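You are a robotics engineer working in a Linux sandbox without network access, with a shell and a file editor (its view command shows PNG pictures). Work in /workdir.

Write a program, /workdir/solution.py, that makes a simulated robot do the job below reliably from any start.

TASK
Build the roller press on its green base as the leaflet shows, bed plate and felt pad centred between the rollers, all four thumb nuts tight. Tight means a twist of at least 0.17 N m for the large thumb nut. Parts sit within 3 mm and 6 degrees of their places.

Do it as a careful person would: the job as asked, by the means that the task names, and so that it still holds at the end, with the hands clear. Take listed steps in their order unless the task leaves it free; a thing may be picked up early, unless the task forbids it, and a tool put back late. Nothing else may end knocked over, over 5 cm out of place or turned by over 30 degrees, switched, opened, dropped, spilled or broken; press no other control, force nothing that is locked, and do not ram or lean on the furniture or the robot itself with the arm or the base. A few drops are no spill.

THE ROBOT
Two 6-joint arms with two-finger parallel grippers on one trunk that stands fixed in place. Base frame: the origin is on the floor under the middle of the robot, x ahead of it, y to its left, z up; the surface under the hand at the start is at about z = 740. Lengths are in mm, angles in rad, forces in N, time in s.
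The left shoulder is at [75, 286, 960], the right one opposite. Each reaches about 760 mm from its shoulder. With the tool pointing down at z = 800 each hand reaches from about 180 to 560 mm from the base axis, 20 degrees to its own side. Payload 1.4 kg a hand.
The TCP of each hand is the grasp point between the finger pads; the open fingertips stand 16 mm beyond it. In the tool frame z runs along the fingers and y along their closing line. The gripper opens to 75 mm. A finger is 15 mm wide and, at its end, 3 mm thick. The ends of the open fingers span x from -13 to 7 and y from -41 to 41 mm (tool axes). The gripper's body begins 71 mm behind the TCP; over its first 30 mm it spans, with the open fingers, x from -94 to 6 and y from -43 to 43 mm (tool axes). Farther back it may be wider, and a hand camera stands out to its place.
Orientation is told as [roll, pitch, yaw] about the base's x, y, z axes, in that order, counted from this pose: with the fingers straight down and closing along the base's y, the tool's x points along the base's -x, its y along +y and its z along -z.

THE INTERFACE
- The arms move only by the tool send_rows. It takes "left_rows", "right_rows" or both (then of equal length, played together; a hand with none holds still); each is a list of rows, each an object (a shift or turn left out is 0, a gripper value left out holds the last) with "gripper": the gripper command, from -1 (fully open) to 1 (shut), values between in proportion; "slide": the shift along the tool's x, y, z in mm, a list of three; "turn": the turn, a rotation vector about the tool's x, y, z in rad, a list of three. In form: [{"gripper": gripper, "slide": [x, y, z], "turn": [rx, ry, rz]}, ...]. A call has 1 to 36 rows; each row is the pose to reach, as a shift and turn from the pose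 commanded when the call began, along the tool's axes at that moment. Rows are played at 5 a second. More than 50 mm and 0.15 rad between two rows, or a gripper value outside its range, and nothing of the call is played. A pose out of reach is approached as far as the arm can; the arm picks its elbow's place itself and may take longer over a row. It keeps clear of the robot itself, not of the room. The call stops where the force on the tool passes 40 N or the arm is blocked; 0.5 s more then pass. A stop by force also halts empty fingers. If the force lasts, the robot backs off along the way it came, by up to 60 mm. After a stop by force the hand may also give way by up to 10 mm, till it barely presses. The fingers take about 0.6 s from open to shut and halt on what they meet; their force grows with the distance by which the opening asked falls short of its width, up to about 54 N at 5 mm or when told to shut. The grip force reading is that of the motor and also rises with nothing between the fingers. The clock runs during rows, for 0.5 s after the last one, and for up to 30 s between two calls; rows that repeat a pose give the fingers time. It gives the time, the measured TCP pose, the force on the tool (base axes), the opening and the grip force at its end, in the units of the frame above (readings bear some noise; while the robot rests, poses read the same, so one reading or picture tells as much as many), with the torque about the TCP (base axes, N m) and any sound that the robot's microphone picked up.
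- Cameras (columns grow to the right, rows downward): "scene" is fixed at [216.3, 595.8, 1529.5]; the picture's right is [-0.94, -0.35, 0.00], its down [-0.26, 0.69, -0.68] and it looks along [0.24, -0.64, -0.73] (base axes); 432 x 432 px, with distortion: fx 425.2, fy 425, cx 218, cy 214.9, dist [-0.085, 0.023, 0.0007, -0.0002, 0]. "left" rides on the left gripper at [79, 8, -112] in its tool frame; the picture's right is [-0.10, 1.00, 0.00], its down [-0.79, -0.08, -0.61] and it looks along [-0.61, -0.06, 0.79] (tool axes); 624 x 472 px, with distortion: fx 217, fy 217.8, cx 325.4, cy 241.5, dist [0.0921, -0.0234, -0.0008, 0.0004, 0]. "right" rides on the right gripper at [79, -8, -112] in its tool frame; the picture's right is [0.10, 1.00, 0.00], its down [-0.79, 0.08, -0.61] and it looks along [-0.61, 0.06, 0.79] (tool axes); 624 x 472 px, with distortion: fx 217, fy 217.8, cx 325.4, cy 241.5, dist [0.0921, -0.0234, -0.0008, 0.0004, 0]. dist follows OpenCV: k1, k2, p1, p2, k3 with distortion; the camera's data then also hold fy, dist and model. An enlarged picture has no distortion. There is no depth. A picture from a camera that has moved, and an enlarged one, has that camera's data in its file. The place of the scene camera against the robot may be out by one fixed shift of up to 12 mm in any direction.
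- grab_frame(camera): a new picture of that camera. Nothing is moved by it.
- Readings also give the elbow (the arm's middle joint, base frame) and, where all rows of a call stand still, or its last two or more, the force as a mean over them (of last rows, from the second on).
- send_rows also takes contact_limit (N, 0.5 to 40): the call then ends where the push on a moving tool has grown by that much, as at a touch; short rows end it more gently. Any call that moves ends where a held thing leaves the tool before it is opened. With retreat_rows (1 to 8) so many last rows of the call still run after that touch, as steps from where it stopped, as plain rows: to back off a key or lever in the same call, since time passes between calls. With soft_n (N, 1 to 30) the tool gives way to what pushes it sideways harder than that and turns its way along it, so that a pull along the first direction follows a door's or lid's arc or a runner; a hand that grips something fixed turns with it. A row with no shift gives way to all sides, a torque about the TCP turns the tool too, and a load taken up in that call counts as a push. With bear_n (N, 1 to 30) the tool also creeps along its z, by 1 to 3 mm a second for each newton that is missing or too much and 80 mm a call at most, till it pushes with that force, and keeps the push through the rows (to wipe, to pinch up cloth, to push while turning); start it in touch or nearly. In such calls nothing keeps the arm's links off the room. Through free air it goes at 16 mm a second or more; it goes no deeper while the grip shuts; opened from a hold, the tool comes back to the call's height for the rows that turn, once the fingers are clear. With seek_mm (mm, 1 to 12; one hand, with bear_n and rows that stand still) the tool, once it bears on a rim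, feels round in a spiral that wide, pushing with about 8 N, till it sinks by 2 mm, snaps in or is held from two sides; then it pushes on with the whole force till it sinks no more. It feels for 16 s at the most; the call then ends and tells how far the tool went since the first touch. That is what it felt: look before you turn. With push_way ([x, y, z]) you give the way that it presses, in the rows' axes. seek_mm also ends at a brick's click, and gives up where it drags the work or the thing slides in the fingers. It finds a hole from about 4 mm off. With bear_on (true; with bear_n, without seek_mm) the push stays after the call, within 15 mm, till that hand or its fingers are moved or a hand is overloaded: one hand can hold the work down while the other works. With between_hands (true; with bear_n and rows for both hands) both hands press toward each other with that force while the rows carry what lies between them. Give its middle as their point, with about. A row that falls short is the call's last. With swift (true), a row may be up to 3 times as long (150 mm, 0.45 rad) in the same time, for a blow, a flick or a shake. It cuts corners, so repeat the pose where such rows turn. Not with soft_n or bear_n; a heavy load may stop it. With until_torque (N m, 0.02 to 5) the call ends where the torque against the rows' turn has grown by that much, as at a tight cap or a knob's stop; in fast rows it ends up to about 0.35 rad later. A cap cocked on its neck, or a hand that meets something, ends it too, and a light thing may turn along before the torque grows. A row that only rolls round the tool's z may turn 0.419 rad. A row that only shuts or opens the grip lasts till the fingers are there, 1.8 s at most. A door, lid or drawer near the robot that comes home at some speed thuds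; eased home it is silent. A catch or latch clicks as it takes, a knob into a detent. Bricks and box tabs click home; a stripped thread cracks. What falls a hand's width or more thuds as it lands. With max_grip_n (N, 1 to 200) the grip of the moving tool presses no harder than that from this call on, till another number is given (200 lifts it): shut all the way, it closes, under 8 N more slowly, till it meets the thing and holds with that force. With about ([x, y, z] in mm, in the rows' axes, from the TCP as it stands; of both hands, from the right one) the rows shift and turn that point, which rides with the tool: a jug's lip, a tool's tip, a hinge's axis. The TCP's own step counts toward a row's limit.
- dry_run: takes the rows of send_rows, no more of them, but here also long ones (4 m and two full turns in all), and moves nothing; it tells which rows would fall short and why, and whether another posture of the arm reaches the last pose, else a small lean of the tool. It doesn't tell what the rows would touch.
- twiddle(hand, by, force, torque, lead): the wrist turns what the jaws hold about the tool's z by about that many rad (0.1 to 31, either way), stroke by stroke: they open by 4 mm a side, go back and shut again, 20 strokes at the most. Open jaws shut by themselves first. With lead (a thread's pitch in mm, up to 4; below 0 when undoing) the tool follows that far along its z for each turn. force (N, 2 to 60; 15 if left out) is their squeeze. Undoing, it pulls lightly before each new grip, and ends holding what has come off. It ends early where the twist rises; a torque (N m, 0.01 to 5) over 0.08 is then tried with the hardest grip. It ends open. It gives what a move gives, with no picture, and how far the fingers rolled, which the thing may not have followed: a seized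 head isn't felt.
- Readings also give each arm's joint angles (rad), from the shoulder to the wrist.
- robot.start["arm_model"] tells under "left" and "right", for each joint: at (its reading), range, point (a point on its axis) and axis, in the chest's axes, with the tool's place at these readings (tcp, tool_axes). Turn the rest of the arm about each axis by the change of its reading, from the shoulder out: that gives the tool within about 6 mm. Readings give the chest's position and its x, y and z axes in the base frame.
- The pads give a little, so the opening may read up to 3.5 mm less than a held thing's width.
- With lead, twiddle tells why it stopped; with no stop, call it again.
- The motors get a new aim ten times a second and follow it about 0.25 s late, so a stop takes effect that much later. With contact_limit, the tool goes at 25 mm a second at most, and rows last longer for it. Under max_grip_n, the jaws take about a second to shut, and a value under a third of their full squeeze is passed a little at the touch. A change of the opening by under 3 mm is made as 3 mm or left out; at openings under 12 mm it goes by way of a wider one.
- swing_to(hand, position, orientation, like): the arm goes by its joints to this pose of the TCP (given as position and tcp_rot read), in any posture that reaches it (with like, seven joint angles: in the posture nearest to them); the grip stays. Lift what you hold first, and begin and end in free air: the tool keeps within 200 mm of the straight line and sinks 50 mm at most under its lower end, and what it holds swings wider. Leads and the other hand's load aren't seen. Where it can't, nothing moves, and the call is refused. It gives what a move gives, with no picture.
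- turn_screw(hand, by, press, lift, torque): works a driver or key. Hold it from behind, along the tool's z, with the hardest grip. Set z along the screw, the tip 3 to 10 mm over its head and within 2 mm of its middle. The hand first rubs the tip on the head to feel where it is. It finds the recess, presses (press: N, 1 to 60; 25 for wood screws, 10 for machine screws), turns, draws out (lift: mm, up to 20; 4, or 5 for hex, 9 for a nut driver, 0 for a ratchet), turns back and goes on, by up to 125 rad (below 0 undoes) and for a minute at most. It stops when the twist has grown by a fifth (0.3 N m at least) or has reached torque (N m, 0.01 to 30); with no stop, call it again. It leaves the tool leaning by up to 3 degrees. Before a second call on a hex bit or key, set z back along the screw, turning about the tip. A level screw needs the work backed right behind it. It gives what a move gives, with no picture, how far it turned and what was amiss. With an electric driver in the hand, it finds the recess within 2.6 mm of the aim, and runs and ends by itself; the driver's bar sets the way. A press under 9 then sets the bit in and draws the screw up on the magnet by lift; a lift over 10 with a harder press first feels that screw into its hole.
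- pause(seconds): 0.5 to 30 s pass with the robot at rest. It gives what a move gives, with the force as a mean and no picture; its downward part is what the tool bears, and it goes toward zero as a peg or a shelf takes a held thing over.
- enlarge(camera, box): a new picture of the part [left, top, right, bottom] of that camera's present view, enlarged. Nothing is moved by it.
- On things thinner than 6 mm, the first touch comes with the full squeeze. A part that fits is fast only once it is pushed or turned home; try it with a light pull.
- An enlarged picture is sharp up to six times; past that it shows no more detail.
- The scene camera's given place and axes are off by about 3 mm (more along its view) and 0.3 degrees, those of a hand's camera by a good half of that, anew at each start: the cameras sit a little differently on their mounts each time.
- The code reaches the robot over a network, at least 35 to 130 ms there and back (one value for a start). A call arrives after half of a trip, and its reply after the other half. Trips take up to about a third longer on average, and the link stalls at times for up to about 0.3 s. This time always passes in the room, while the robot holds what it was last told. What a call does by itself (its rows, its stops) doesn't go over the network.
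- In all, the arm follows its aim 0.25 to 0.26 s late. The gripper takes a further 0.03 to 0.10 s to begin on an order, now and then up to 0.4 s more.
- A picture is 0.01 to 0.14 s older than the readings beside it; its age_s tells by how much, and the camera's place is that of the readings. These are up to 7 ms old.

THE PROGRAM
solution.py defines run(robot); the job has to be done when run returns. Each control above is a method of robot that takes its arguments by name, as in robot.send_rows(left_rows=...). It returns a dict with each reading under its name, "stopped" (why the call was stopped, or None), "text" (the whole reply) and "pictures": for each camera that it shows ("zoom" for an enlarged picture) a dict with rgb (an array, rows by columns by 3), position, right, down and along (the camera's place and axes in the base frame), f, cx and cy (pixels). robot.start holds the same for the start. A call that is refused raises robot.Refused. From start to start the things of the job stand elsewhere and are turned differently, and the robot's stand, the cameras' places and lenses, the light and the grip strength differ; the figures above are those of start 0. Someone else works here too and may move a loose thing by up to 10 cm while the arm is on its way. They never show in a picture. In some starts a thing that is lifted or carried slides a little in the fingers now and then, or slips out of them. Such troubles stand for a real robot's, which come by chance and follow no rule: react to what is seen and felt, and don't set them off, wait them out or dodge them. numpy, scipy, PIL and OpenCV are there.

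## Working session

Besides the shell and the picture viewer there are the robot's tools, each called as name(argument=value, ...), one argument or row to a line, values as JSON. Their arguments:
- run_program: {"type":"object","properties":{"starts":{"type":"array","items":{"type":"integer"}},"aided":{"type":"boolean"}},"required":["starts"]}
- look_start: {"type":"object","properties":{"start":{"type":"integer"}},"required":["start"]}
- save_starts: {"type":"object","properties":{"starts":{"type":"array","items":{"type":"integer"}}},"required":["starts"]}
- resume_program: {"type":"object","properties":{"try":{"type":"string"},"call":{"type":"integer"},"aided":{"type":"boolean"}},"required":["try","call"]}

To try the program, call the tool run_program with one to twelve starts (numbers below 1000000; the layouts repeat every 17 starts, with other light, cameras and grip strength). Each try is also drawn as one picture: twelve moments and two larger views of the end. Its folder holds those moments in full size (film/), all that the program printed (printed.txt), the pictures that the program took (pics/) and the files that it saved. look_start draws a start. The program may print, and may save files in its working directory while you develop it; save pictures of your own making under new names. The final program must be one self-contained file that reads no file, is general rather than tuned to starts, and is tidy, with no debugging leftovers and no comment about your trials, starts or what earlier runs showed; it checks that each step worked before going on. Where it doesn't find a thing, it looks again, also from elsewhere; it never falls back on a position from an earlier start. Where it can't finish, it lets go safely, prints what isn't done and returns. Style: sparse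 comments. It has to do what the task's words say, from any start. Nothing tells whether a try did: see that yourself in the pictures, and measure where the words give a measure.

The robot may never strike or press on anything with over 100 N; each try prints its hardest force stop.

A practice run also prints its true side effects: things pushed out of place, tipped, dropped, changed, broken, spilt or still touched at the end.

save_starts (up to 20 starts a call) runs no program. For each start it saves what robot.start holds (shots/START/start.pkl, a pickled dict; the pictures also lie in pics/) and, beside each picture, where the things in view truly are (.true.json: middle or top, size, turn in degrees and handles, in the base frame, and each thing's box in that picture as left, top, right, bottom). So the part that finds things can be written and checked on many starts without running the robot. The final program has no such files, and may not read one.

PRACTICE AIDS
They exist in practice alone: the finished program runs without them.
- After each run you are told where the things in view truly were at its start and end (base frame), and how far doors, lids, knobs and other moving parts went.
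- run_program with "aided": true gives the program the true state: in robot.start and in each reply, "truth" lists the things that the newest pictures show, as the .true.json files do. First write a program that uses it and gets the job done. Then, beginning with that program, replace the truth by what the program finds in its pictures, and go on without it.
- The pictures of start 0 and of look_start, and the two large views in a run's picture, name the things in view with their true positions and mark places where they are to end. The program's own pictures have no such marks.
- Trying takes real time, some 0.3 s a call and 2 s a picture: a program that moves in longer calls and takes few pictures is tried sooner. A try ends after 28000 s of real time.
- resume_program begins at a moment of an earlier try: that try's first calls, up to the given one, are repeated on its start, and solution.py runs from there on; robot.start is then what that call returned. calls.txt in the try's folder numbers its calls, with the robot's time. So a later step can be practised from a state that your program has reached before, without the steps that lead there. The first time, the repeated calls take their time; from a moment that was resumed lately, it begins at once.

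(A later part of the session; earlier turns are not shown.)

```bash
cd /workdir; ./lg 035_start[37] 3 | cut -c1-170 | grep -v "calib\|blob"
```

```text
== /workdir/runs/035_start3
 misses 2.89 [528.4 137.5 749] 1.56
  look [568.4 457.5 749] False ['black s', 'black s', 'drive r', 'press b', 'hard fe'] 18
  look [398.4 457.5 749] False ['black s', 'black s', 'drive r', 'press b', 'hard fe'] 16
  look [398.4 237.5 749] False ['black s', 'drive r', 'press b', 'hard fe', 'white s'] 15
  look [588.4 237.5 749] False ['black s', 'press b', 'hard fe', 'white s', 'white s'] 12
  look [568.4 -182.5 749] False ['black s', 'press b', 'hard fe', 'white s', 'white s'] 12
  look [398.4 -182.5 749] False ['black s', 'hard fe', 'plain s', 'red bar', 'large t'] 6
  look [398.4 37.5 749] False ['black s', 'plain s', 'large t'] 3
  look [588.4 37.5 749] False ['plain s', 'large t'] 2
  look [536.9 411.8 774] True ['plain s', 'large t'] 2
  look [588.4 37.5 749] False ['large t'] 1
  look [398.4 37.5 749] False ['large t'] 1
 FOUND brass saddle [366 458 759] 1 True 0.87 (([-2., -1., -0]), 0)
 FOUND brass saddle [417 494 759] 0 True 0.85 (([-3., -0., -0]), 0)
 FOUND black saddle [297 416 756] 0 True 0.65 (([-2., -2., -0]), 0)
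 FOUND drive roller [537 318 771] 1 True 0.99 (([-0., -0., -2]), 3)
 FOUND large thumb nut [370 222 756] 0 True 0.94 (([0., -2., 0]), 0)
 FOUND large thumb nut [354 158 756] 0 True 0.75
 FOUND press bed plate [579 -135 760] 1 True 0.97 (([3., -1., -1]), 0)
 FOUND red bar [349 -71 753] 1 True 0.71 (([1., -2., -1]), 0)
 FOUND white spacer [341 -159 761] 0 True 0.63 (([2., -3., 0]), 0)
 FOUND white spacer [418 -218 761] 0 True 0.77 (([3., -2., 0]), 0)
 FOUND white spacer [478 -227 761] 0 True 0.70 (([3., -2., 0]), 0)
 FOUND white spacer [516 -255 761] 0 True 0.80 (([4., -2., 0]), 0)
 FOUND hard felt pad [486 -109 758] 0 True 0.94 (([2., -2., -1]), 0)
 FOUND red bar [406 -47 754] 1 True 0.88 (([2., -3., -0]), 0)
 FOUND large thumb nut [366 47 756] 0 True 0.76
 FOUND black saddle [318 73 765] 0 True 0.80 (([1., -2., 0]), 0)
 FOUND plain steel roller [537 411 772] 0 True 0.83 (([-2., -0., -1]), 4)
 FOUND large thumb nut [367 106 756] 0 True 0.72
STEP draw_near 223.1
 site [-72 20]
STEP deliver black saddle 223.1
 plan 7.38 [318.1 72.9 765.3] l w72/75 20°/2.11>20°/1.04 d0
   refit 0.76 0.62 [0.1 -0.9 -0.1] [0.001 -0.003 0.001]
   gripped 71.0 53.2 [0.9 -0 1.4] [0.001 0.002 -0.002]
   held 0.79 [0.1 0.5 -0.6] [0.004 0 -0.005] 71.0
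   held 0.78 [0.1 -0.3 0.5] [0.004 -0.004 -0.001] 71.0
   base 0.71 [6.1 1.4 3.2] [-0.003 0.002 0.015]
   entered 5.1 -1.39 [0.1 2]
   WIGGLED -9.09 [0.7 1.2]
   seated 2.3 [7.1 2.2] [3 27 7 9 7 3]
   base 0.71 [3.4 0.5 3.6] [-0.004 -0.001 0.009]
   verify 0.74 110.95 [-0.3 0.6 -0.7] [-0.005 0.003 -0.004]
STEP deliver black saddle 276.0
 plan 2.54 [297.4 416.4 755.8] l w14/38 40°/2.56>40°/1.58 d0
   refit 0.79 0.63 [0.5 1.5 -0.8] [-0.009 -0.008 0.001]
   gripped 13.1 53.0 [-0.8 -0.9 -1.1] [0.007 0.002 -0.004]
   held 0.87 [-0.5 -0.7 0.7] [0.003 -0.001 -0.018] 13.1
   held 0.78 [-0.4 0.2 0.2] [-0.001 0.002 0.003] 13.1
   base 0.72 [-5.9 -1.7 -0] [-0.002 0.002 -0.013]
   entered 1.89 -0.34 [-0.2 0.7]
   WIGGLED -14.49 [1.1 -0.3]
   seated 1.98 [1.9 -0.3] [4 21 19 -19 -16 -11]
   base 0.78 [-0.4 -0.7 0.2] [-0.004 0.004 -0.003]
   verify 0.7 84.78 [-0.224 0.084 0.29] [0.002 -0.001 0.001]
STEP deliver drive roller 343.1
 plan 1.99 [536.9 318.2 770.8] l w30/54 21°/1.47>28°/1.47 d0
   refit 0.69 0.65 [-0.8 -0.5 0.3] [0 0.001 -0]
   gripped 29.4 53.2 [-1.1 -0 -0] [-0.011 -0.001 0.004]
   held 0.73 [1 -0.4 0.3] [0 0.002 -0.001] 29.4
   held 0.69 [-0.4 0.4 0.6] [-0 0.001 0.004] 29.4
   base 0.75 [-1 0.1 0.5] [-0.001 0.001 -0.002]
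   entered 2.47 -3.2 [-1.9 -5.6]
   WIGGLED -12.7 [-1 -2.2]
   seated 0.52 [-1.1 -0.1] [1 21 17 -22 17 13]
   base 0.73 [-0.7 0 0.5] [0 -0 -0.001]
   verify 0.81 162.16 [-2.5 0.6 -0.3] [-0 0.003 -0.002]
   base 0.81 [-0.4 -0.3 0.8] [-0.001 0.002 0.001]
   verify 0.7 220.92 [-2.5 0.9 -1.1] [-0 0.011 -0.009]
   base 0.74 [-0.4 -0.7 0.2] [-0.003 0 -0.001]
   verify 0.72 227.57 [-2.4 0.7 -0.5] [-0 0.007 -0.009]
STEP deliver press bed plate 405.2
 plan 6.9 [578.8 -135.2 759.6] r w56/75 51°/0.84>50°/0.85 d0
   refit 0.71 0.61 [-1.1 15 0.1] [-0.007 0.026 0.004]
   gripped 55.7 53.1 [1.1 0.8 0.8] [0.002 -0.001 0.003]
   held 0.84 [-11.9 -0 1.7] [0.005 -0.009 0.005] 55.7
   held 0.75 [-0.7 0.1 -0.1] [-0.006 0 0.002] 55.7
   base 0.76 [-1.3 -0.8 2.1] [-0.006 0.004 0]
   entered 6.34 6.4 [0.5 1.5]
   WIGGLED -0.15 [-2 -1.1]
   held 0.76 [-0.5 0 0.2] [-0.002 -0.002 -0.003] 55.7
   base 0.79 [-1.4 -0.7 2.3] [-0.004 0.004 0.001]
   entered 5.77 6.46 [1.4 3.2]
   WIGGLED -0.14 [-4 -3.8]
   held 0.76 [-0.124 -0.088 0.138] [-0.001 -0.002 -0.001] 55.7
   base 0.79 [-1.2 -0.8 2] [-0.004 0.004 0.001]
   entered 12.48 11.61 [1.2 2.4]
   WIGGLED -4.08 [-3.7 -0.3]
   seated 0.42 [-1.7 -0.1] [8 -31 39 -36 29 9]
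   base 0.77 [-1 0.7 -0.3] [-0 0.001 0.001]
   verify 0.94 112.1 [-2.6 -0.9 -0.1] [-0.003 -0 -0.002]
   base 0.76 [-0.2 -1 -0] [-0 -0.001 0]
   verify 0.95 162.4 [-2.7 -0.8 -0.1] [0.002 0.013 -0.003]
   base 0.78 [-0.5 -1.1 0.1] [-0.003 -0.001 -0]
   verify 0.97 180.79 [-2.9 -0.8 -0.4] [-0.001 0.015 -0.003]
 TROUBLE the press bed plate is not in its place
STEP deliver press bed plate 547.1
 plan 4.59 [529.6 134.8 807.6] l w56/75 41°/1.23>40°/1.23 d0
   refit 0.86 0.76 [1.1 -0.3 -0.1] [0.001 0.019 0.002]
   gripped 55.7 52.4 [-1.5 0.1 0.9] [0.005 -0.004 0.002]
   held 0.81 [0.5 0.3 0.6] [-0.007 -0.001 0.006] 55.7
   held 0.85 [-0.028 0.034 0.022] [0.001 -0 -0.001] 55.7
   base 0.71 [0.4 -1 -0.5] [-0.001 -0.003 0]
   entered 2.15 0.43 [0.2 -0.9]
   WIGGLED -4.77 [3.2 0.2]
   seated 1.23 [3.2 0.2] [4 -17 17 -25 -2 -19]
   base 0.69 [-1.4 -0.6 0] [-0.001 0 -0.003]
   verify 0.78 163.99 [1.7 0.2 0.1] [-0.001 0.003 0.013]
STEP deliver hard felt pad 609.0
 plan 8.2 [486.4 -108.8 758.2] r w54/75 50°/1.62>50°/0.88 d10
   refit 0.77 0.69 [-0.4 3.7 -0.2] [0.009 0.003 0.002]
   gripped 53.4 11.0 [-0.2 -0.6 -0.7] [0.006 0.007 -0.006]
   held 0.67 [-0.2 -0.1 1.5] [0.007 -0.012 -0.002] 53.4
   held 0.98 [1.5 0.3 -0.1] [-0.004 0.004 0.004] 53.4
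   base 0.75 [-1.4 -0.8 1.1] [-0.004 0.004 0.002]
   entered 1.36 2.47 [0.7 -0.4]
   seated -3.71 [-1.9 1.8] [0 25 -7 -2 9 -5]
   base 0.75 [0.2 -0 0.6] [-0.001 0 0.001]
   verify 0.86 121.62 [-8.2 0.4 1.2] [0 0.009 0.008]
   base 0.73 [0.3 -0.6 0.1] [-0.001 -0.001 0]
   verify 0.8 141.36 [-3.1 0.3 6.3] [0.006 0.019 0.009]
   base 0.68 [1.1 -0.9 1] [-0.003 -0.001 0]
   verify 0.8 135.86 [-3.4 0.6 5.6] [-0.01 0.015 0.01]
 TROUBLE the hard felt pad is not in its place
STEP deliver hard felt pad 662.5
 plan 4.94 [528.2 134.3 819.6] l w54/75 11°/1.21>10°/1.17 d6
   refit 0.84 0.67 [0.4 0.3 -1.2] [-0.004 0.003 -0.001]
   gripped 53.4 10.8 [3.5 -0.2 1] [0.005 -0 0.005]
   held 0.97 [-4.9 0.1 -4.9] [-0 -0.022 -0.003] 53.4
   held 0.97 [-0.057 0.01 -0.245] [-0 -0.006 -0.001] 53.4
   base 0.86 [-0.3 -0.9 -0.2] [-0.001 -0.001 0]
   entered 6.2 2.4 [-2 -1.6]
   seated -0.99 [-2.4 -0.7] [8 20 11 -4 15 15]
   base 0.75 [0.7 -1.7 0.6] [-0.002 0.002 0.002]
   verify 0.8 151.27 [-1.3 -0 4.2] [0 -0.035 0.007]
   base 0.71 [-0.1 -0.5 0.3] [-0.003 0 0]
   verify 0.96 119.43 [-3.9 -0.3 5.1] [-0.005 -0.041 0.007]
   base 0.72 [-0.1 -0.9 0.3] [-0 -0 0]
   verify 0.77 145.34 [-1.4 -0.2 4.5] [-0.008 -0.033 0.006]
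 TROUBLE the hard felt pad is not in its place
STEP deliver hard felt pad 712.2
 plan 4.93 [529 136.3 818.5] l w54/75 18°/1.22>20°/1.20 d10
   refit 0.79 0.56 [0.5 0.9 -0.1] [-0.011 -0.006 0.001]
   gripped 53.1 11.2 [-0.4 0.3 2.4] [0.003 -0.001 0.002]
   held 0.97 [-1.4 0.3 -4.3] [0.001 0.031 -0.009] 53.1
   held 0.96 [-0.027 0.039 -0.163] [-0.003 0.001 0.001] 53.1
   base 0.86 [-0.2 -0.9 -0.1] [-0.002 -0 -0]
   entered 1.24 0.25 [-0.8 -0.1]
   seated 0.25 [-0.8 -0.1] [1 19 2 -3 0 -1]
   base 0.73 [1.5 -2.1 0.3] [-0.003 0.001 0.004]
   verify 0.79 151.3 [0.3 0.2 3.5] [-0.002 -0.021 0.009]
   base 0.7 [-0.5 -1.5 0.9] [-0.001 0.002 0.001]
   verify 0.81 143.24 [0.2 0.1 3.2] [-0.002 -0.008 0.009]
   base 0.72 [0.6 -0.8 0.3] [-0.001 -0.001 0.002]
   verify 0.8 143.1 [0.1 0 3.4] [-0.003 -0.002 0.01]
 TROUBLE the hard felt pad is not in its place
STEP deliver hard felt pad 748.0
 plan 4.94 [528.8 137.8 817.4] l w54/75 10°/1.19>10°/1.17 d6
   refit 0.89 0.64 [0.7 -2.5 -0.2] [0.004 -0.011 -0.002]
   gripped 53.1 11.1 [-1.7 -0.9 -0.3] [-0 0.012 -0.002]
   held 0.98 [0.4 -0.5 -3.3] [-0.001 -0.003 0.007] 53.1
   held 0.94 [0.2 0 -0.5] [-0.001 0.004 0] 53.1
   base 0.88 [0.6 -0.7 0.1] [-0 -0 0.001]
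   entered 3.14 2.36 [-1.1 -0.3]
   seated -1.99 [2.9 -0.6] [-7 -21 9 -5 -10 -12]
   base 0.75 [0.7 -1.4 1.2] [-0.002 0.003 0.003]
   verify 0.79 157.3 [2.3 0.1 3] [-0.003 -0.026 0.01]
   base 0.73 [-0.6 -1 0.7] [-0.003 0.002 0.001]
   verify 0.84 199.52 [5.2 0.4 4.7] [0.018 -0.027 0.011]
   base 0.74 [0.4 -0.7 -0.1] [0 -0 0.001]
   verify 0.84 139.26 [4.5 -0.1 3.1] [-0.004 -0.026 0.01]
 TROUBLE the hard felt pad is not in its place
STEP deliver hard felt pad 794.2
 plan 4.42 [529 142.2 817.1] l w54/75 19°/1.22>20°/1.20 d10
   refit 0.82 0.58 [0.4 -2.4 0.4] [0.005 -0.001 0]
   gripped 0.3 0.1 [1 -0.5 -1.6] [0.002 0.002 0.003]
 TROUBLE the fingers missed the hard felt pad
nt call last):
  File "/workdir/devl.py", line 145, in run
  File "solution.py", line 7, in run
  File "/workdir/press.py", line 1869, in build
  File "/workdir/devl.py", line 150, in persist
  File "/workdir/press.py", line 1849, in persist
  File "/workdir/press.py", line 1712, in deliver
  File "/workdir/press.py", line 1594, in pick
press.Trouble: the fingers missed the hard felt pad

== /workdir/runs/035_start7
 misses 6.18 [510.3 196.1 749] 1.59
  look [550.3 516.1 749] False ['black s', 'black s', 'drive r', 'press b', 'hard fe'] 18
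  look [380.3 516.1 749] False ['black s', 'black s', 'drive r', 'press b', 'hard fe'] 16
  look [380.3 296.1 749] False ['black s', 'drive r', 'press b', 'hard fe', 'white s'] 14
  look [570.3 296.1 749] False ['black s', 'press b', 'hard fe', 'white s', 'white s'] 11
  look [550.3 -123.9 749] False ['black s', 'press b', 'hard fe', 'white s', 'white s'] 10
  look [380.3 -123.9 749] False ['black s', 'white s', 'white s', 'white s', 'red bar'] 6
  look [380.3 96.1 749] False ['black s', 'white s', 'red bar'] 3
  look [570.3 96.1 749] False ['black s', 'white s'] 2
  look [454.4 584.4 765.2] True ['black s', 'white s'] 2
  look [494.9 -186.9 761] True ['white s'] 1
 FOUND plain steel roller [523 476 774] 0 True 0.69 (([1., 1., 1]), 4)
 FOUND brass saddle [399 485 760] 0 True 0.94 (([1., 0., 1]), 0)
 FOUND brass saddle [319 487 760] 1 True 0.84 (([0., 2., 1]), 0)
 FOUND black saddle [285 374 756] 0 True 0.80 (([-0., 2., -0]), 0)
 FOUND drive roller [524 382 771] 1 True 0.85 (([2., -0., -2]), 3)
 FOUND large thumb nut [345 205 756] 0 True 0.87
 FOUND large thumb nut [360 281 756] 0 True 1.00 (([1., -0., -0]), 0)
 FOUND large thumb nut [362 166 756] 0 True 0.83
 FOUND press bed plate [578 -69 759] 1 True 0.65 (([-1., -1., -2]), 0)
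 FOUND hard felt pad [486 -44 758] 0 True 0.79 (([-1., -0., -1]), 0)
 FOUND red bar [403 14 753] 1 True 0.85 (([-2., -0., -1]), 0)
 FOUND white spacer [510 -133 761] 0 True 0.79 (([-1., -1., 0]), 0)
 FOUND large thumb nut [360 105 756] 0 True 0.78
 FOUND white spacer [388 -164 761] 0 True 0.91 (([-1., -1., 0]), 0)
 FOUND white spacer [361 -116 761] 0 True 0.89 (([-1., -1., 0]), 0)
 FOUND red bar [339 35 753] 0 True 1.03 (([-1., -1., -1]), 0)
 FOUND black saddle [456 582 765] 0 True 0.85 (([2., -0., 0]), 0)
 FOUND white spacer [495 -187 761] 1 True 0.87 (([-1., -1., 0]), 0)
STEP draw_near 208.9
 site False
STEP deliver black saddle 208.9
 plan 4.35 [456.5 582 765] l w72/75 40°/1.10>40°/1.83 d0
   refit 0.89 0.87 [-0.7 1.1 -0.2] [-0.006 0.003 -0.002]
   gripped 71.4 51.0 [2.3 -1.5 0.6] [-0.005 0.01 -0.002]
   held 0.91 [-0.5 0.2 0.8] [0.018 -0.005 -0.003] 71.4
   held 0.9 [0.008 0.178 -0.069] [-0.001 0 -0.001] 71.4
   base 0.75 [-0.8 0.5 0.3] [0.001 -0.001 -0.001]
   entered 4.01 -1.64 [-1.2 -0.3]
   WIGGLED -11.27 [-0.9 1.2]
   seated 69.98 [0.7 41.1] [-9 112 48 65 45 -36]
   held 0.91 [0.3 -2.3 3.9] [-0.177 0.005 0.001] 71.4
   base 0.77 [-0.2 0.3 -0.3] [0.002 -0 0.001]
   entered 2.37 -0.98 [0.9 -0.4]
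   WIGGLED -10.98 [-0.3 2.9]
   seated 70.32 [2.5 40.9] [-1 96 43 108 67 -51]
   held 0.88 [-0.2 -6.6 5.8] [-0.135 -0.003 -0.004] 71.4
   base 0.79 [-0.4 -0.8 -0.4] [0.003 -0 0.003]
   entered 1.22 -4.28 [0.8 0.4]
   seated 5.09 [-0.5 2.7] [-8 31 24 -34 -20 14]
   held 0.89 [0 -0.6 -0.2] [-0.055 -0.002 -0.003] 71.4
   base 0.82 [-0.3 -0.6 -0.3] [0.006 -0.001 0.001]
   entered 1.26 -5.69 [-1 -0.2]
   seated 12.42 [-0.3 1.5] [-6 57 -1 -43 -16 14]
 TROUBLE the black saddle does not go to its seat
STEP deliver black saddle 358.4
 TROUBLE no place for the black saddle
STEP deliver black saddle 362.7
 TROUBLE no place for the black saddle
STEP deliver black saddle 364.0
 TROUBLE no place for the black saddle
STEP deliver black saddle 365.4
 TROUBLE no place for the black saddle
Traceback (most recent call last):
  File "/workdir/devl.py", line 145, in run
  File "solution.py", line 7, in run
  File "/workdir/press.py", line 1869, in build
  File "/workdir/devl.py", line 150, in persist
  File "/workdir/press.py", line 1848, in persist
  File "/workdir/press.py", line 1817, in recover
  File "/workdir/press.py", line 1840, in lay_down
press.Trouble: no place for the black saddle
```

```bash
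cd /workdir; ls; wc -l src/*.py devl.py solution.py; cat build.sh; cat lg; cat solution.py
```

```text
__pycache__
build.sh
c1.py
c2.py
c3.py
c4.py
c5.py
c6.py
d1.py
d2.py
d3.py
d4.py
d5.py
d6.py
data.py
dev.py
devl.py
full.py
g1.py
g2.py
kin.py
kin2.py
lg
mont.py
off.py
pics
plot.py
press.py
r1.py
runs
s1.py
s2.py
s3.py
s4.py
s5.py
s6.py
shapefit.py
shots
solution.py
src
start0
t1.py
t2.py
t3.py
t4.py
t5.py
tmp
v1.py
vis.py
   211 src/a_geometry.py
    55 src/b_kinematics.py
   186 src/c_vision.py
   244 src/d_models.py
   319 src/e_arm.py
   202 src/f_planner.py
   171 src/g_finding.py
   485 src/h_builder.py
   151 devl.py
     7 solution.py
  2031 total
#!/bin/sh
cat /workdir/src/*.py > /workdir/press.py
#!/bin/sh
# lg [run-dir-glob] [max indent]
for d in $(ls -d /workdir/runs/${1:-$(ls /workdir/runs | tail -1)}*); do echo "== $d"; grep -Ev "^ {$((${2:-20}+1)),}" $d/log.txt | grep -v CHECKPOINT | sed -E 's/array//g; s/([^ ]) +/\1 /g; s/\[ /[/g; s/ \]/]/g; s/\.([] ])/\1/g'; done
import sys; sys.path.insert(0,'/workdir')
from devl import *
@guarded
def run(robot):
    robot=Counter(robot); b=Builder(robot)
    b.prepare(); report(robot,b); save('p',robot,b)
    b.build(); log('DONE',b.arms[0].reply['clock'])
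```

```bash
cd /workdir; cat src/a_geometry.py src/b_kinematics.py src/d_models.py
```

```text
"""Builds the roller press. Lengths are in mm, angles in rad, poses are 4 x 4 matrices."""
import itertools

import cv2
import numpy as np
from scipy.spatial import ConvexHull
from scipy.spatial.transform import Rotation

inv, norm, PI = np.linalg.inv, np.linalg.norm, np.pi
X, Y, Z = 0, 1, 2
AXES = np.eye(3)


def show(*a): pass


def check(*a): pass


def describe(moves):
    f = lambda s, i: '%.0f°/%.2f' % (np.degrees(np.arccos(-s.tools[i][2, 2])), arm.solve(s.tools[i])[2])
    o = []
    for arm, s0, i0, s1, i1 in moves:
        o.append('%s w%.0f/%.0f%s %s>%s%s' % (arm.name[0], s0.widths[i0], s0.openings[i0], ' skew%.2f' % s0.skews[i0] if s0.skews[i0] else '', f(s0, i0), f(s1, i1), ' d%d' % s1.drop if s1.drop is not None else ' @%s' % s1.pose[:3, 3].round()))
    return '; '.join(o)


def note(*words):
    with open('log.txt', 'a') as f:
        print(*[w.round(3 if np.abs(w).max() < 0.3 else 1) if isinstance(w, np.ndarray) else round(float(w), 2) if isinstance(w, float) else w for w in words], file=f)


class Trouble(Exception):
    """A step did not come off."""


# ---------------------------------------------------------------- geometry

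def turn(axis, angle):
    angle = np.asarray(angle, float)
    T = np.zeros(angle.shape + (4, 4))
    i, j = (axis + 1) % 3, (axis + 2) % 3
    T[..., axis, axis] = T[..., 3, 3] = 1
    T[..., i, i] = T[..., j, j] = np.cos(angle)
    T[..., j, i] = np.sin(angle)
    T[..., i, j] = -T[..., j, i]
    return T


def shift(x=0., y=0., z=0.):
    p = np.stack(np.broadcast_arrays(x, y, z), -1)
    T = np.zeros(p.shape[:-1] + (4, 4)) + np.eye(4)
    T[..., :3, 3] = p
    return T


def raised(T, height):
    return shift(0, 0, height) @ T


def spun(T, angle, point=None):
    """A pose turned about the upright through a point, or through its own origin."""
    p = np.moveaxis(T[..., :3, 3] if point is None else np.asarray(point), -1, 0)
    return shift(*p) @ turn(Z, angle) @ shift(*-p) @ T


def frame(R, p=(0, 0, 0)):
    T = shift(*p)
    T[:3, :3] = R
    return T


def to_pose(v):
    """Pose from a shift and a rotation vector."""
    v = np.asarray(v, float)
    T = shift(v[..., 0], v[..., 1], v[..., 2])
    T[..., :3, :3] = Rotation.from_rotvec(v[..., 3:].reshape(-1, 3).copy()).as_matrix().reshape(v.shape[:-1] + (3, 3))
    return T


def to_vector(T):
    w = Rotation.from_matrix(T[..., :3, :3].reshape(-1, 3, 3)).as_rotvec()
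    return np.concatenate([T[..., :3, 3], w.reshape(T.shape[:-2] + (3,))], -1)


def carry(T, P):
    P = np.asarray(P, float)
    return P @ np.swapaxes(T[..., :3, :3], -1, -2) + (T[..., None, :3, 3] if P.ndim > 1 else T[..., :3, 3])


def unit(v):
    return v / np.maximum(norm(v, axis=-1, keepdims=True), 1e-9)


def heading(T, axis=X):
    return np.arctan2(T[..., 1, axis], T[..., 0, axis])


def between(A, B, t):
    return A @ to_pose(np.multiply.outer(t, to_vector(inv(A) @ B)))


class Shape:
    """A union of boxes, rods and convex hulls, with the edges that a camera may see."""

    def __init__(self):
        self.boxes, self.rods, self.hulls = [], [], []
        self.lines, self.rings, self.flanks = [], [], []

    def box(self, lo, hi):
        lo, hi = np.array(lo, float), np.array(hi, float)
        self.boxes.append((lo, hi))
        for k in range(3):
            i, j = (k + 1) % 3, (k + 2) % 3
            for a, b in itertools.product((lo[i], hi[i]), (lo[j], hi[j])):
                p, q = lo.copy(), hi.copy()
                p[i] = q[i] = a
                p[j] = q[j] = b
                self.lines.append((p, q))
        return self

    def slab(self, lo, hi, r):
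        """A box whose upper and upright edges are rounded."""
        lo, hi = np.array(lo, float), np.array(hi, float)
        for k in range(3):
            inset = r * (1 - AXES[k])
            self.boxes.append((lo + inset, hi - inset))
            i, j = (k + 1) % 3, (k + 2) % 3
            for a, b in itertools.product((lo[i] + r, hi[i] - r), (lo[j] + r, hi[j] - r)):
                c = a * AXES[i] + b * AXES[j]
                if k == Z or c[Z] > lo[Z] + 1.01 * r:
                    self.flanks.append((k, c + (lo[k] + r) * AXES[k], c + (hi[k] - r) * AXES[k], r))
        return self

    def ring(self, axis, centre, r):
        self.rings.append((axis, np.array(centre, float), r))
        return self

    def rod(self, axis, centre, a, b, r, ends=(True, True)):
        p, q = np.array(centre, float), np.array(centre, float)
        p[axis], q[axis] = a, b
        self.rods.append((axis, p, q, r))
        self.flanks.append((axis, p, q, r))
        for seen, c in zip(ends, (p, q)):
            if seen:
                self.ring(axis, c, r)
        return self

    def hull(self, points):
        self.hulls.append(np.unique(ConvexHull(points).equations.round(5), axis=0))
        return self

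    def outline(self, eye, step):
        """Points on the edges and on the flanks' outlines, and the edges' directions there."""
        segments, P, D = list(self.lines), [], []
        for k, p, q, r in self.flanks:
            e = (eye - p) * (1 - AXES[k])
            c = r / max(norm(e), 1e-6)
            if c < 0.95:
                e = unit(e)
                w = np.sqrt(1 - c * c) * np.array([-e[(k + 2) % 3], e[(k + 1) % 3]]) @ AXES[[(k + 1) % 3, (k + 2) % 3]]
                segments += [(p + r * (c * e + s * w), q + r * (c * e + s * w)) for s in (1, -1)]
        for p, q in segments:
            n = max(1, round(norm(q - p) / step))
            P.append(p + np.outer((np.arange(n) + .5) / n, q - p))
            D.append(np.tile(unit(q - p), (n, 1)))
        for k, c, r in self.rings:
            t = np.linspace(0, 2 * PI, max(10, int(2 * PI * r / step)), endpoint=False)
            plane = AXES[[(k + 1) % 3, (k + 2) % 3]]
            P.append(c + r * np.c_[np.cos(t), np.sin(t)] @ plane)
            D.append(np.c_[-np.sin(t), np.cos(t)] @ plane)
        return np.concatenate(P), np.concatenate(D)

    def hides(self, eye, P, grow=-0.25):
        d = P - eye
        d = np.where(np.abs(d) < 1e-9, 1e-9, d)
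        spans = []
        for lo, hi in self.boxes:
            a, b = (lo - grow - eye) / d, (hi + grow - eye) / d
            spans.append((np.minimum(a, b).max(1), np.maximum(a, b).min(1)))
        for k, p, q, r in self.rods:
            e, f = (eye - p) * (1 - AXES[k]), d * (1 - AXES[k])
            A, B = (f * f).sum(1), f @ e
            root = np.sqrt(np.maximum(B * B - A * (e @ e - (r + grow) ** 2), 0))
            a, b = (p[k] - grow - eye[k]) / d[:, k], (q[k] + grow - eye[k]) / d[:, k]
            spans.append((np.maximum((-B - root) / A, np.minimum(a, b)), np.minimum((root - B) / A, np.maximum(a, b))))
        for planes in self.hulls:
            slope = d @ planes[:, :3].T + 1e-12
            t = (grow - planes[:, :3] @ eye - planes[:, 3]) / slope
            spans.append((np.where(slope < 0, t, -9).max(1), np.where(slope > 0, t, 9).min(1)))
        return np.any([(a < b) & (a < 1) & (b > 0) for a, b in spans], 0)

    def cloud(self, step=3.5):
        """Balls (x, y, z, radius) that stand for the shape in a test for collisions."""
        runs = [(p, q, 0) for p, q in self.lines] + [(p + r * AXES[k], q - r * AXES[k], r) for k, p, q, r in self.flanks
                                                     if q[k] - p[k] > 2 * r]
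        balls = [np.linspace(np.r_[p, r], np.r_[q, r], int(norm(q - p) / step) + 2) for p, q, r in runs]
        for k, c, r in self.rings:
            t = np.linspace(0, 2 * PI, int(2 * PI * r / step) + 1, endpoint=False)
            balls.append(np.c_[c + r * np.c_[np.cos(t), np.sin(t)] @ AXES[[(k + 1) % 3, (k + 2) % 3]], 0 * t])
        return np.concatenate(balls)

    def distance(self, P):
        gaps = [np.abs(P - (lo + hi) / 2) - (hi - lo) / 2 for lo, hi in self.boxes]
        for k, p, q, r in self.rods:
            e = P - (p + q) / 2
            gaps.append(np.stack([np.hypot(e[..., (k + 1) % 3], e[..., (k + 2) % 3]) - r,
                                  np.abs(e[..., k]) - (q[k] - p[k]) / 2], -1))
        return np.min([norm(np.maximum(g, 0), axis=-1) + np.minimum(g.max(-1), 0) for g in gaps], 0)


# ---------------------------------------------------------------- kinematics
# Joints: azimuth, shoulder, elbow, wrist pitch, wrist yaw, roll. Both arms are alike in these terms.

JOINT_AXES = (Z, Y, Y, Y, X, Z)
LINKS = shift(*np.array([[20, 0, 0], [0, 0, 264], [-60, 0, 245], [0, 0, 74], [0, 0, 0], [44, 0, 166.35]]).T)
LOW = np.array([-2.3, -1.53, 0.36, -1.53, -1.53, -2.05])
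HIGH = np.array([2.3, 2.05, 3.05, 1.53, 1.53, 2.05])
DOWN = np.diag([-1., 1, -1, 1])


def chain(q):
    """The frames of the six joints and of the tool, from the foot of the arm."""
    T, frames = np.eye(4), []
    for i, axis in enumerate(JOINT_AXES):
        T = T @ turn(axis, q[..., i])
        frames.append(T)
        T = T @ LINKS[i]
    return frames + [T]


def joints(T):
    """The joint angles for a tool pose; a pose out of reach gives an elbow below its range."""
    wrist = T[..., :3, 3] - T[..., :3, :3] @ LINKS[5, :3, 3]
    azimuth = np.arctan2(wrist[..., Y], wrist[..., X])
    M = turn(Z, -azimuth) @ T
    pitch = np.arctan2(M[..., 0, 2], M[..., 2, 2]) % (2 * PI)
    r = np.hypot(wrist[..., X], wrist[..., Y]) - LINKS[0, X, 3] - LINKS[3, Z, 3] * np.sin(pitch)
    z = wrist[..., Z] - LINKS[3, Z, 3] * np.cos(pitch)
    upper, fore, bend = LINKS[1, Z, 3], norm(LINKS[2, :3, 3]), np.arctan2(-LINKS[2, X, 3], LINKS[2, Z, 3])
    e = np.arccos(np.clip((r * r + z * z - upper ** 2 - fore ** 2) / (2 * upper * fore), -1, 1))
    shoulder = np.arctan2(r, z) - np.arctan2(fore * np.sin(e), upper + fore * np.cos(e))
    return np.stack([azimuth, shoulder, e + bend, pitch - shoulder - e - bend,
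                     -np.arcsin(np.clip(M[..., 1, 2], -1, 1)), np.arctan2(M[..., 1, 0], M[..., 1, 1])], -1)


def jacobian(frames, point=None):
    """Motion of a point of the tool and turn of the tool (rows) for each joint (columns)."""
    point = frames[6][..., :3, 3] if point is None else point
    axes = [F[..., :3, k] for F, k in zip(frames, JOINT_AXES)]
    return np.stack([np.concatenate([np.cross(a, point - F[..., :3, 3]), a], -1) for a, F in zip(axes, frames)], -1)


def own_weight(q):
    """The torques (N m) that the arm's weight puts on its joints."""
    F = chain(q)
    at = [f[..., :3, 3] for f in F]
    masses = ((2, (at[1] + at[2]) / 2, 1.2), (3, (at[2] + at[3]) / 2, 1.0), (4, at[4], 0.45), (5, at[5], 0.4),
              (6, carry(F[6], [-35, 0, -90]), 0.7))
    return sum(-9.81e-3 * kg * jacobian(F, c)[..., Z, :] * (np.arange(6) < n) for n, c, kg in masses)


def slack(q):
    return np.minimum(q - LOW, HIGH - q).min(-1)


# ---------------------------------------------------------------- the press and the hand

TABLE, BOARD = 740., 749.
PLATE_TOP, STUD_TOP = 14., 118.4
STUDS = [(x, y) for y in (42, -42) for x in (26, -26)]


def base_shape():
    shape = Shape().slab([-105, -58, 0], [105, 58, PLATE_TOP], 2.8)
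    for x in (72, -72):
        shape.box([x - 4.8, -34.6, PLATE_TOP], [x + 4.8, 34.6, 54.25])
        for y in (29.3, -34.6):
            shape.box([x - 4.8, y, 54.25], [x + 4.8, y + 5.3, 60.15])
    for x, y in STUDS:
        shape.rod(Z, [x, y, 0], PLATE_TOP, STUD_TOP - 1, 3.85, (True, False)).ring(Z, [x, y, STUD_TOP], 2.9)
    return shape


def block(length, width, height):
    half = np.array([length, width, height]) / 2
    return Shape().box(-half, half)


def bar_shape(height, notch, hole):
    top, floor = height / 2, height / 2 - notch
    half = [(36, -top), (36, top)] + [(7, top), (5.5, top - 1.5), (5.5, floor + 2.5), (3, floor)] * (notch > 0)
    side, shape = half + [(-x, z) for x, z in half[::-1]], Shape()
    for (x, z), (u, w) in zip(side, side[1:] + side[:1]):
        shape.lines += [(np.array(p, float), np.array(q, float)) for p, q in
                        (((x, 7, z), (u, 7, w)), ((x, -7, z), (u, -7, w)), ((x, -7, z), (x, 7, z)))]
    shape.boxes = [(np.array([a, -7., -top]), np.array([b, 7., c])) for a, b, c in
                   ((-36, 36, floor), (-36, -7, top), (7, 36, top), (-36, -5.5, top - 1.5), (5.5, 36, top - 1.5))
                   [:5 if notch else 1]]
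    for x, z in itertools.product((26, -26), (top, -top)):
        shape.ring(Z, [x, 0, z], hole)
    return shape


def sleeve_shape(radius, height, hole):
    top = height / 2
    return Shape().rod(Z, [0, 0, 0], -top, top, radius).ring(Z, [0, 0, top], hole).ring(Z, [0, 0, -top], hole)


def roller_shape(*steps):
    shape = Shape().rod(X, [0, 0, 0], -32.8, 32.8, 15)
    for a, b, r in steps:
        shape.rod(X, [0, 0, 0], a, b, r, (r > 15, True)).rod(X, [0, 0, 0], -b, -a, r, (True, r > 15))
    return shape


# Cuts through a finger: z, x from and to, inner and outer face beyond half the opening.
FINGER = np.array([(15.5, -7, 6.3, 0, 2.8), (-12, -31, 6.6, 1.8, 7.5), (-38, -55, 7, 3.4, 18), (-55, -94, 7, 4.5, 24.5),
                   (-66, -94, 7, 4.5, 24.5)])
BODY = (Shape().box([-94, -43, -92], [7, 43, -65]).rod(Z, [-44, 0, 0], -275, -92, 34)
        .box([-20, -15, -130], [80, 15, -118]).box([70, -22, -138], [101, 22, -105]))
BODY_CORNERS = np.array([c for lo, hi in BODY.boxes for c in itertools.product(*zip(lo, hi))])


def hand_shape(width):
    shape = Shape().box([-94, -43, -92], [6, 43, -65]).rod(Z, [-44, 0, 0], -170, -92, 29)
    for side in (1, -1):
        for pair in zip(FINGER, FINGER[1:]):
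            shape.hull([(x, side * (width / 2 + y), z) for z, a, b, c, d in pair for x in (a, b) for y in (c, d)])
    return shape


FINGER_POINTS = np.array([(x, side * y, z) for z, a, b, c, d in np.vstack([np.linspace(*FINGER[:2], 3), FINGER[2:4]])
                          for x in (a, b) for y in (c + 1e-3, d) for side in (1, -1)])


def hand_points(width):
    return np.vstack([FINGER_POINTS + np.sign(FINGER_POINTS) * [0, width / 2, 0], BODY_CORNERS])


def hand_gap(P, width):
    """The distance from points in the tool's frame to the hand."""
    x, y, z = P[..., X], np.abs(P[..., Y]) - width / 2, P[..., Z]
    back, front, inner, outer = (np.interp(-z, -FINGER[:, 0], c) for c in FINGER[:, 1:].T)
    g = np.stack([np.maximum(0.74 * (back - x), x - front), np.maximum(inner - y, 0.95 * (y - outer)),
                  np.maximum(z - FINGER[0, 0], FINGER[-1, 0] - z)], -1)
    return np.minimum(norm(np.maximum(g, 0), axis=-1) + np.minimum(g.max(-1), 0), BODY.distance(P))


HAND_CORNERS = np.array([(x, y, z) for y in (-45, 45) for x, z in ((0, 16), (-94, -60), (100, -100), (-80, -170))])


# The least and most redness, yellowness and brightness of the materials.
GREEN, WOOD = [(-2, -1, -4), (-.33, 0, 0)], [(-.07, -.11, -2), (.1, .11, 1)]
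DARK, STEEL = [(-.26, -.5, -5), (-.06, -.2, -.45)], [(-.22, -.4, -3), (-.05, -.17, 1)]
GOLD, CRIMSON, CREAM = [(-.2, .15, -4), (.4, 3, 1)], [(.22, -.4, -4), (2, .3, 1)], [(-.16, -.24, -3), (0, -.04, 1)]


def likeness(tints, colour):
    return np.clip(np.minimum(tints - colour[0], colour[1] - tints) / [.05, .06, .2] + 0.5, 0, 1).min(-1)


class Kind:
    """A sort of part. rests: how it may lie; faces: where the fingers may take it."""

    def __init__(self, name, colour, shape, mass=0., twins=(np.eye(4),), rests=(np.eye(4),), faces=(), squeeze=200):
        self.name, self.colour, self.shape, self.mass, self.squeeze = name, np.array(colour), shape, mass, squeeze
        self.cloud, self.twins, self.detail = shape.cloud(), np.array(twins), 2.2
        self.radius = (norm(self.cloud[:, :3], axis=1) + self.cloud[:, 3]).max()
        lo, hi = (self.cloud[:, :3] - self.cloud[:, 3:]).min(0), (self.cloud[:, :3] + self.cloud[:, 3:]).max(0)
        self.corners, self.half = np.array(list(itertools.product(*zip(lo, hi)))), (hi - lo) / 2
        P = np.random.default_rng(0).uniform(lo, hi, (2000, 3))
        self.core = P[shape.distance(P) < -1.2][:40]
        self.rests = [shift(0, 0, np.abs(R[Z, :3]) @ self.half) @ R for R in rests]
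        if faces:
            self.grasps, self.widths, self.risks = (np.concatenate(c) for c in zip(*(self.pinches(*f) for f in faces)))

    def pinches(self, closing, half, spots, depths, risk):
        """Tool poses round a face. closing turns the tool's y onto the face's normal."""
        half, found = np.array(half, float), []
        pad = np.array([(x, 0, z) for z in range(14, -2, -2) for x in np.arange(5, 0.87 * z - 20, -2)])
        for angle, spot, depth in itertools.product(np.radians(np.arange(0, 360, 10)), spots, depths):
            R = closing @ turn(Y, angle)
            way = np.where(np.abs(R[:3, Z]) < 1e-6, 1e-9, R[:3, Z])
            entry = ((half + np.sign(way) * spot) / np.abs(way)).min()
            G = shift(*(spot + way * (depth - entry - FINGER[0, 0]))) @ R
            P = carry(G, pad)
            P = P[(np.abs(P) <= half).all(1)]
            width = 2 * np.abs(closing[:3, Y]) @ half
            if len(P) >= 10:
                C = carry(inv(G), self.cloud[:, :3])
                if BODY.distance(C).min() > 8 and (hand_gap(C, width + 2) - self.cloud[:, 3]).min() > 0:
                    spread = norm(P - P.mean(0), axis=1).mean()
                    found.append((G, width, risk + 12 / len(P) + (0.1 + 0.5 * self.mass) * norm(P.mean(0)) / spread))
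        return [np.array(c) for c in zip(*found)]


def along(axis, *places):
    return np.outer(places, AXES[axis])


def bar(name, colour, height, notch, hole, mass):
    half = (36, 7, height / 2)
    twins = [R @ S for R in HALF_TURN for S in (np.eye(4), turn(X, PI))[:1 if notch else 2]]
    faces = [(np.eye(4), half, along(X, -28, -18, -9, 0, 9, 18, 28), (7, 10, 14), 0),
             (turn(Z, PI / 2), half, along(Z, 0), (7, 10, 14), 3)]
    faces += [(turn(X, s * PI / 2), half, along(X, -22, 22), (8, 12), 0) for s in (1, -1)[:2 if notch else 1]]
    rests = [np.eye(4), turn(X, PI / 2), turn(Y, PI / 2)] + [turn(X, PI)] * (notch > 0)
    return Kind(name, colour, bar_shape(height, notch, hole), mass, twins, rests, faces)


def round_twins(axis, count):
    return [R @ S for R in turn(axis, np.arange(count) * 2 * PI / count) for S in (np.eye(4), turn(Y, PI))]


def sleeve(name, colour, radius, height, hole, mass):
    faces = [(np.eye(4), (3, radius, height / 2), along(Z, 0, height / 2 - 6), (8, 12), 0)]
    return Kind(name, colour, sleeve_shape(radius, height, hole), mass, round_twins(Z, 24), [np.eye(4), turn(Y, PI / 2)], faces)


def roller(name, mass, *steps):
    faces = [(np.eye(4), (33, 15, 2.5), along(X, *range(-28, 29, 7)), (8, 11), 0)]
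    return Kind(name, STEEL, roller_shape(*steps), mass, round_twins(X, 36), faces=faces)


def sheet(name, colour, size, mass, squeeze):
    spots = along(X, *np.arange(-56, 57, 7))
    return Kind(name, colour, block(*size), mass, HALF_TURN, squeeze=squeeze,
                faces=[(np.eye(4), np.array(size) / 2, spots, (size[Z], size[Z] + 4), 0)])


HALF_TURN = [np.eye(4), turn(Z, PI)]
BASE = Kind('green press base', GREEN, base_shape(), 2.3, HALF_TURN)
BLACK = bar('black saddle', DARK, 32, 11, 4.35, 0.06)
BRASS = bar('brass saddle', GOLD, 20, 12.5, 4.35, 0.1)
RED = bar('red bar', CRIMSON, 10, 0, 4.6, 0.03)
SPACER = sleeve('white spacer', CREAM, 7.5, 24, 4.5, 0.01)
NUT = sleeve('large thumb nut', GOLD, 11.6, 14, 4.25, 0.04)
NUT.shape = Shape().rod(Z, [0, 0, 0], -4, 7, 11.6).ring(Z, [0, 0, 7], 4.25)
NUT.detail, NUT.twins = 1.6, NUT.twins[::2]
DRIVE = roller('drive roller', 0.4, (33, 52, 5), (52, 64, 21.6))
PLAIN = roller('plain steel roller', 0.35, (33, 49, 5))
PLATE = sheet('press bed plate', STEEL, (190, 56, 8), 0.3, 200)
FELT = sheet('hard felt pad', CREAM, (120, 54, 4), 0.01, 8)
KINDS = [BASE, BLACK, BRASS, RED, SPACER, NUT, DRIVE, PLAIN, PLATE, FELT]
PROPPED = {kind: Kind('stand', WOOD, block(*size)) for kind, size in
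           ((DRIVE, (46, 46, 18)), (PLAIN, (46, 46, 18)), (PLATE, (170, 56, 8)), (FELT, (110, 54, 8)))}
THREAD = 7.

# The leaflet's steps: each part and its place on the base.
STEPS = ([(BLACK, shift(0, y, 30)) for y in (42, -42)] + [(DRIVE, shift(0, 0, 40) @ turn(Z, PI / 2))]
         + [(PLATE, shift(0, 0, 59)), (FELT, shift(0, 0, 65))] + [(SPACER, shift(x, y, 58)) for x, y in STUDS]
         + [(BRASS, shift(0, y, 80)) for y in (42, -42)] + [(PLAIN, shift(0, 0, 82.5) @ turn(Z, PI / 2))]
         + [(RED, shift(0, y, 95)) for y in (42, -42)] + [(NUT, shift(x, y, 107)) for x, y in STUDS])


class Thing:
    def __init__(self, kind, pose, flat=True):
        self.kind, self.pose, self.flat = kind, pose, flat

    def gap(self, kind, T, skip=1):
        """How far a part stays from this thing, for a row of its poses."""
        P = carry(inv(self.pose) @ T, kind.cloud[::skip, :3])
        return (self.kind.shape.distance(P) - kind.cloud[::skip, 3]).min(-1)


class Bench:
    """What stands on the table. board: its outline as middle, heading and half sizes."""

    def __init__(self, things, board, half):
        self.things, self.board, self.half, self.clutter = things, board, half, 0

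    def inward(self, P):
        return (self.half - np.abs(carry(inv(self.board), P)[..., :2])).min(-1)

    def ground(self, P):
        return np.where(self.inward(P) > -2, BOARD, TABLE) + self.clutter

    def sunk(self, kind, T):
        """How deep a part would lie in the ground."""
        P = carry(T, kind.cloud[:, :3])
        return (np.where(self.inward(P) > 3, BOARD, TABLE) + kind.cloud[:, 3] - P[..., Z]).max(-1)

    def headroom(self, T, width):
        """How far the hand stays above the ground; the fingertips may come nearer than the rest."""
        points = hand_points(width)
        H = carry(T, points)
        return (H[..., Z] - self.ground(H) + np.clip(0.2 * points[:, Z] + 3, 0, 6)).min(-1)

    def clearance(self, T, width, skip=()):
        return np.minimum(self.headroom(T, width), clearance(T, width, [t for t in self.things if t not in skip]))


def clearance(T, width, things, enough=30.):
    """How far the hand stays from the things, for a row of tool poses."""
    H, back, gap = carry(T, hand_points(width)), inv(T), np.full(len(T), float(enough))
    if things:
        apart = hand_gap(carry(back, [t.pose[:3, 3] for t in things]), width) - [t.kind.radius for t in things]
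    for k, thing in enumerate(things):
        near, cloud = np.flatnonzero(apart[:, k] < gap), thing.kind.cloud
        if len(near):
            P = carry(back[near] @ thing.pose, cloud[:, :3])
            i, j = np.nonzero(np.maximum(P[..., Z] - 16, np.abs(P[..., Y]) - 62) - cloud[:, 3] < enough)
            np.minimum.at(gap, near[i], hand_gap(P[i, j], width) - cloud[j, 3])
            P = carry(inv(thing.pose), H[near])
            i, j = np.nonzero(((P > thing.kind.corners[0] - enough) & (P < thing.kind.corners[-1] + enough)).all(-1))
            np.minimum.at(gap, near[i], thing.kind.shape.distance(P[i, j]))
    return gap
```

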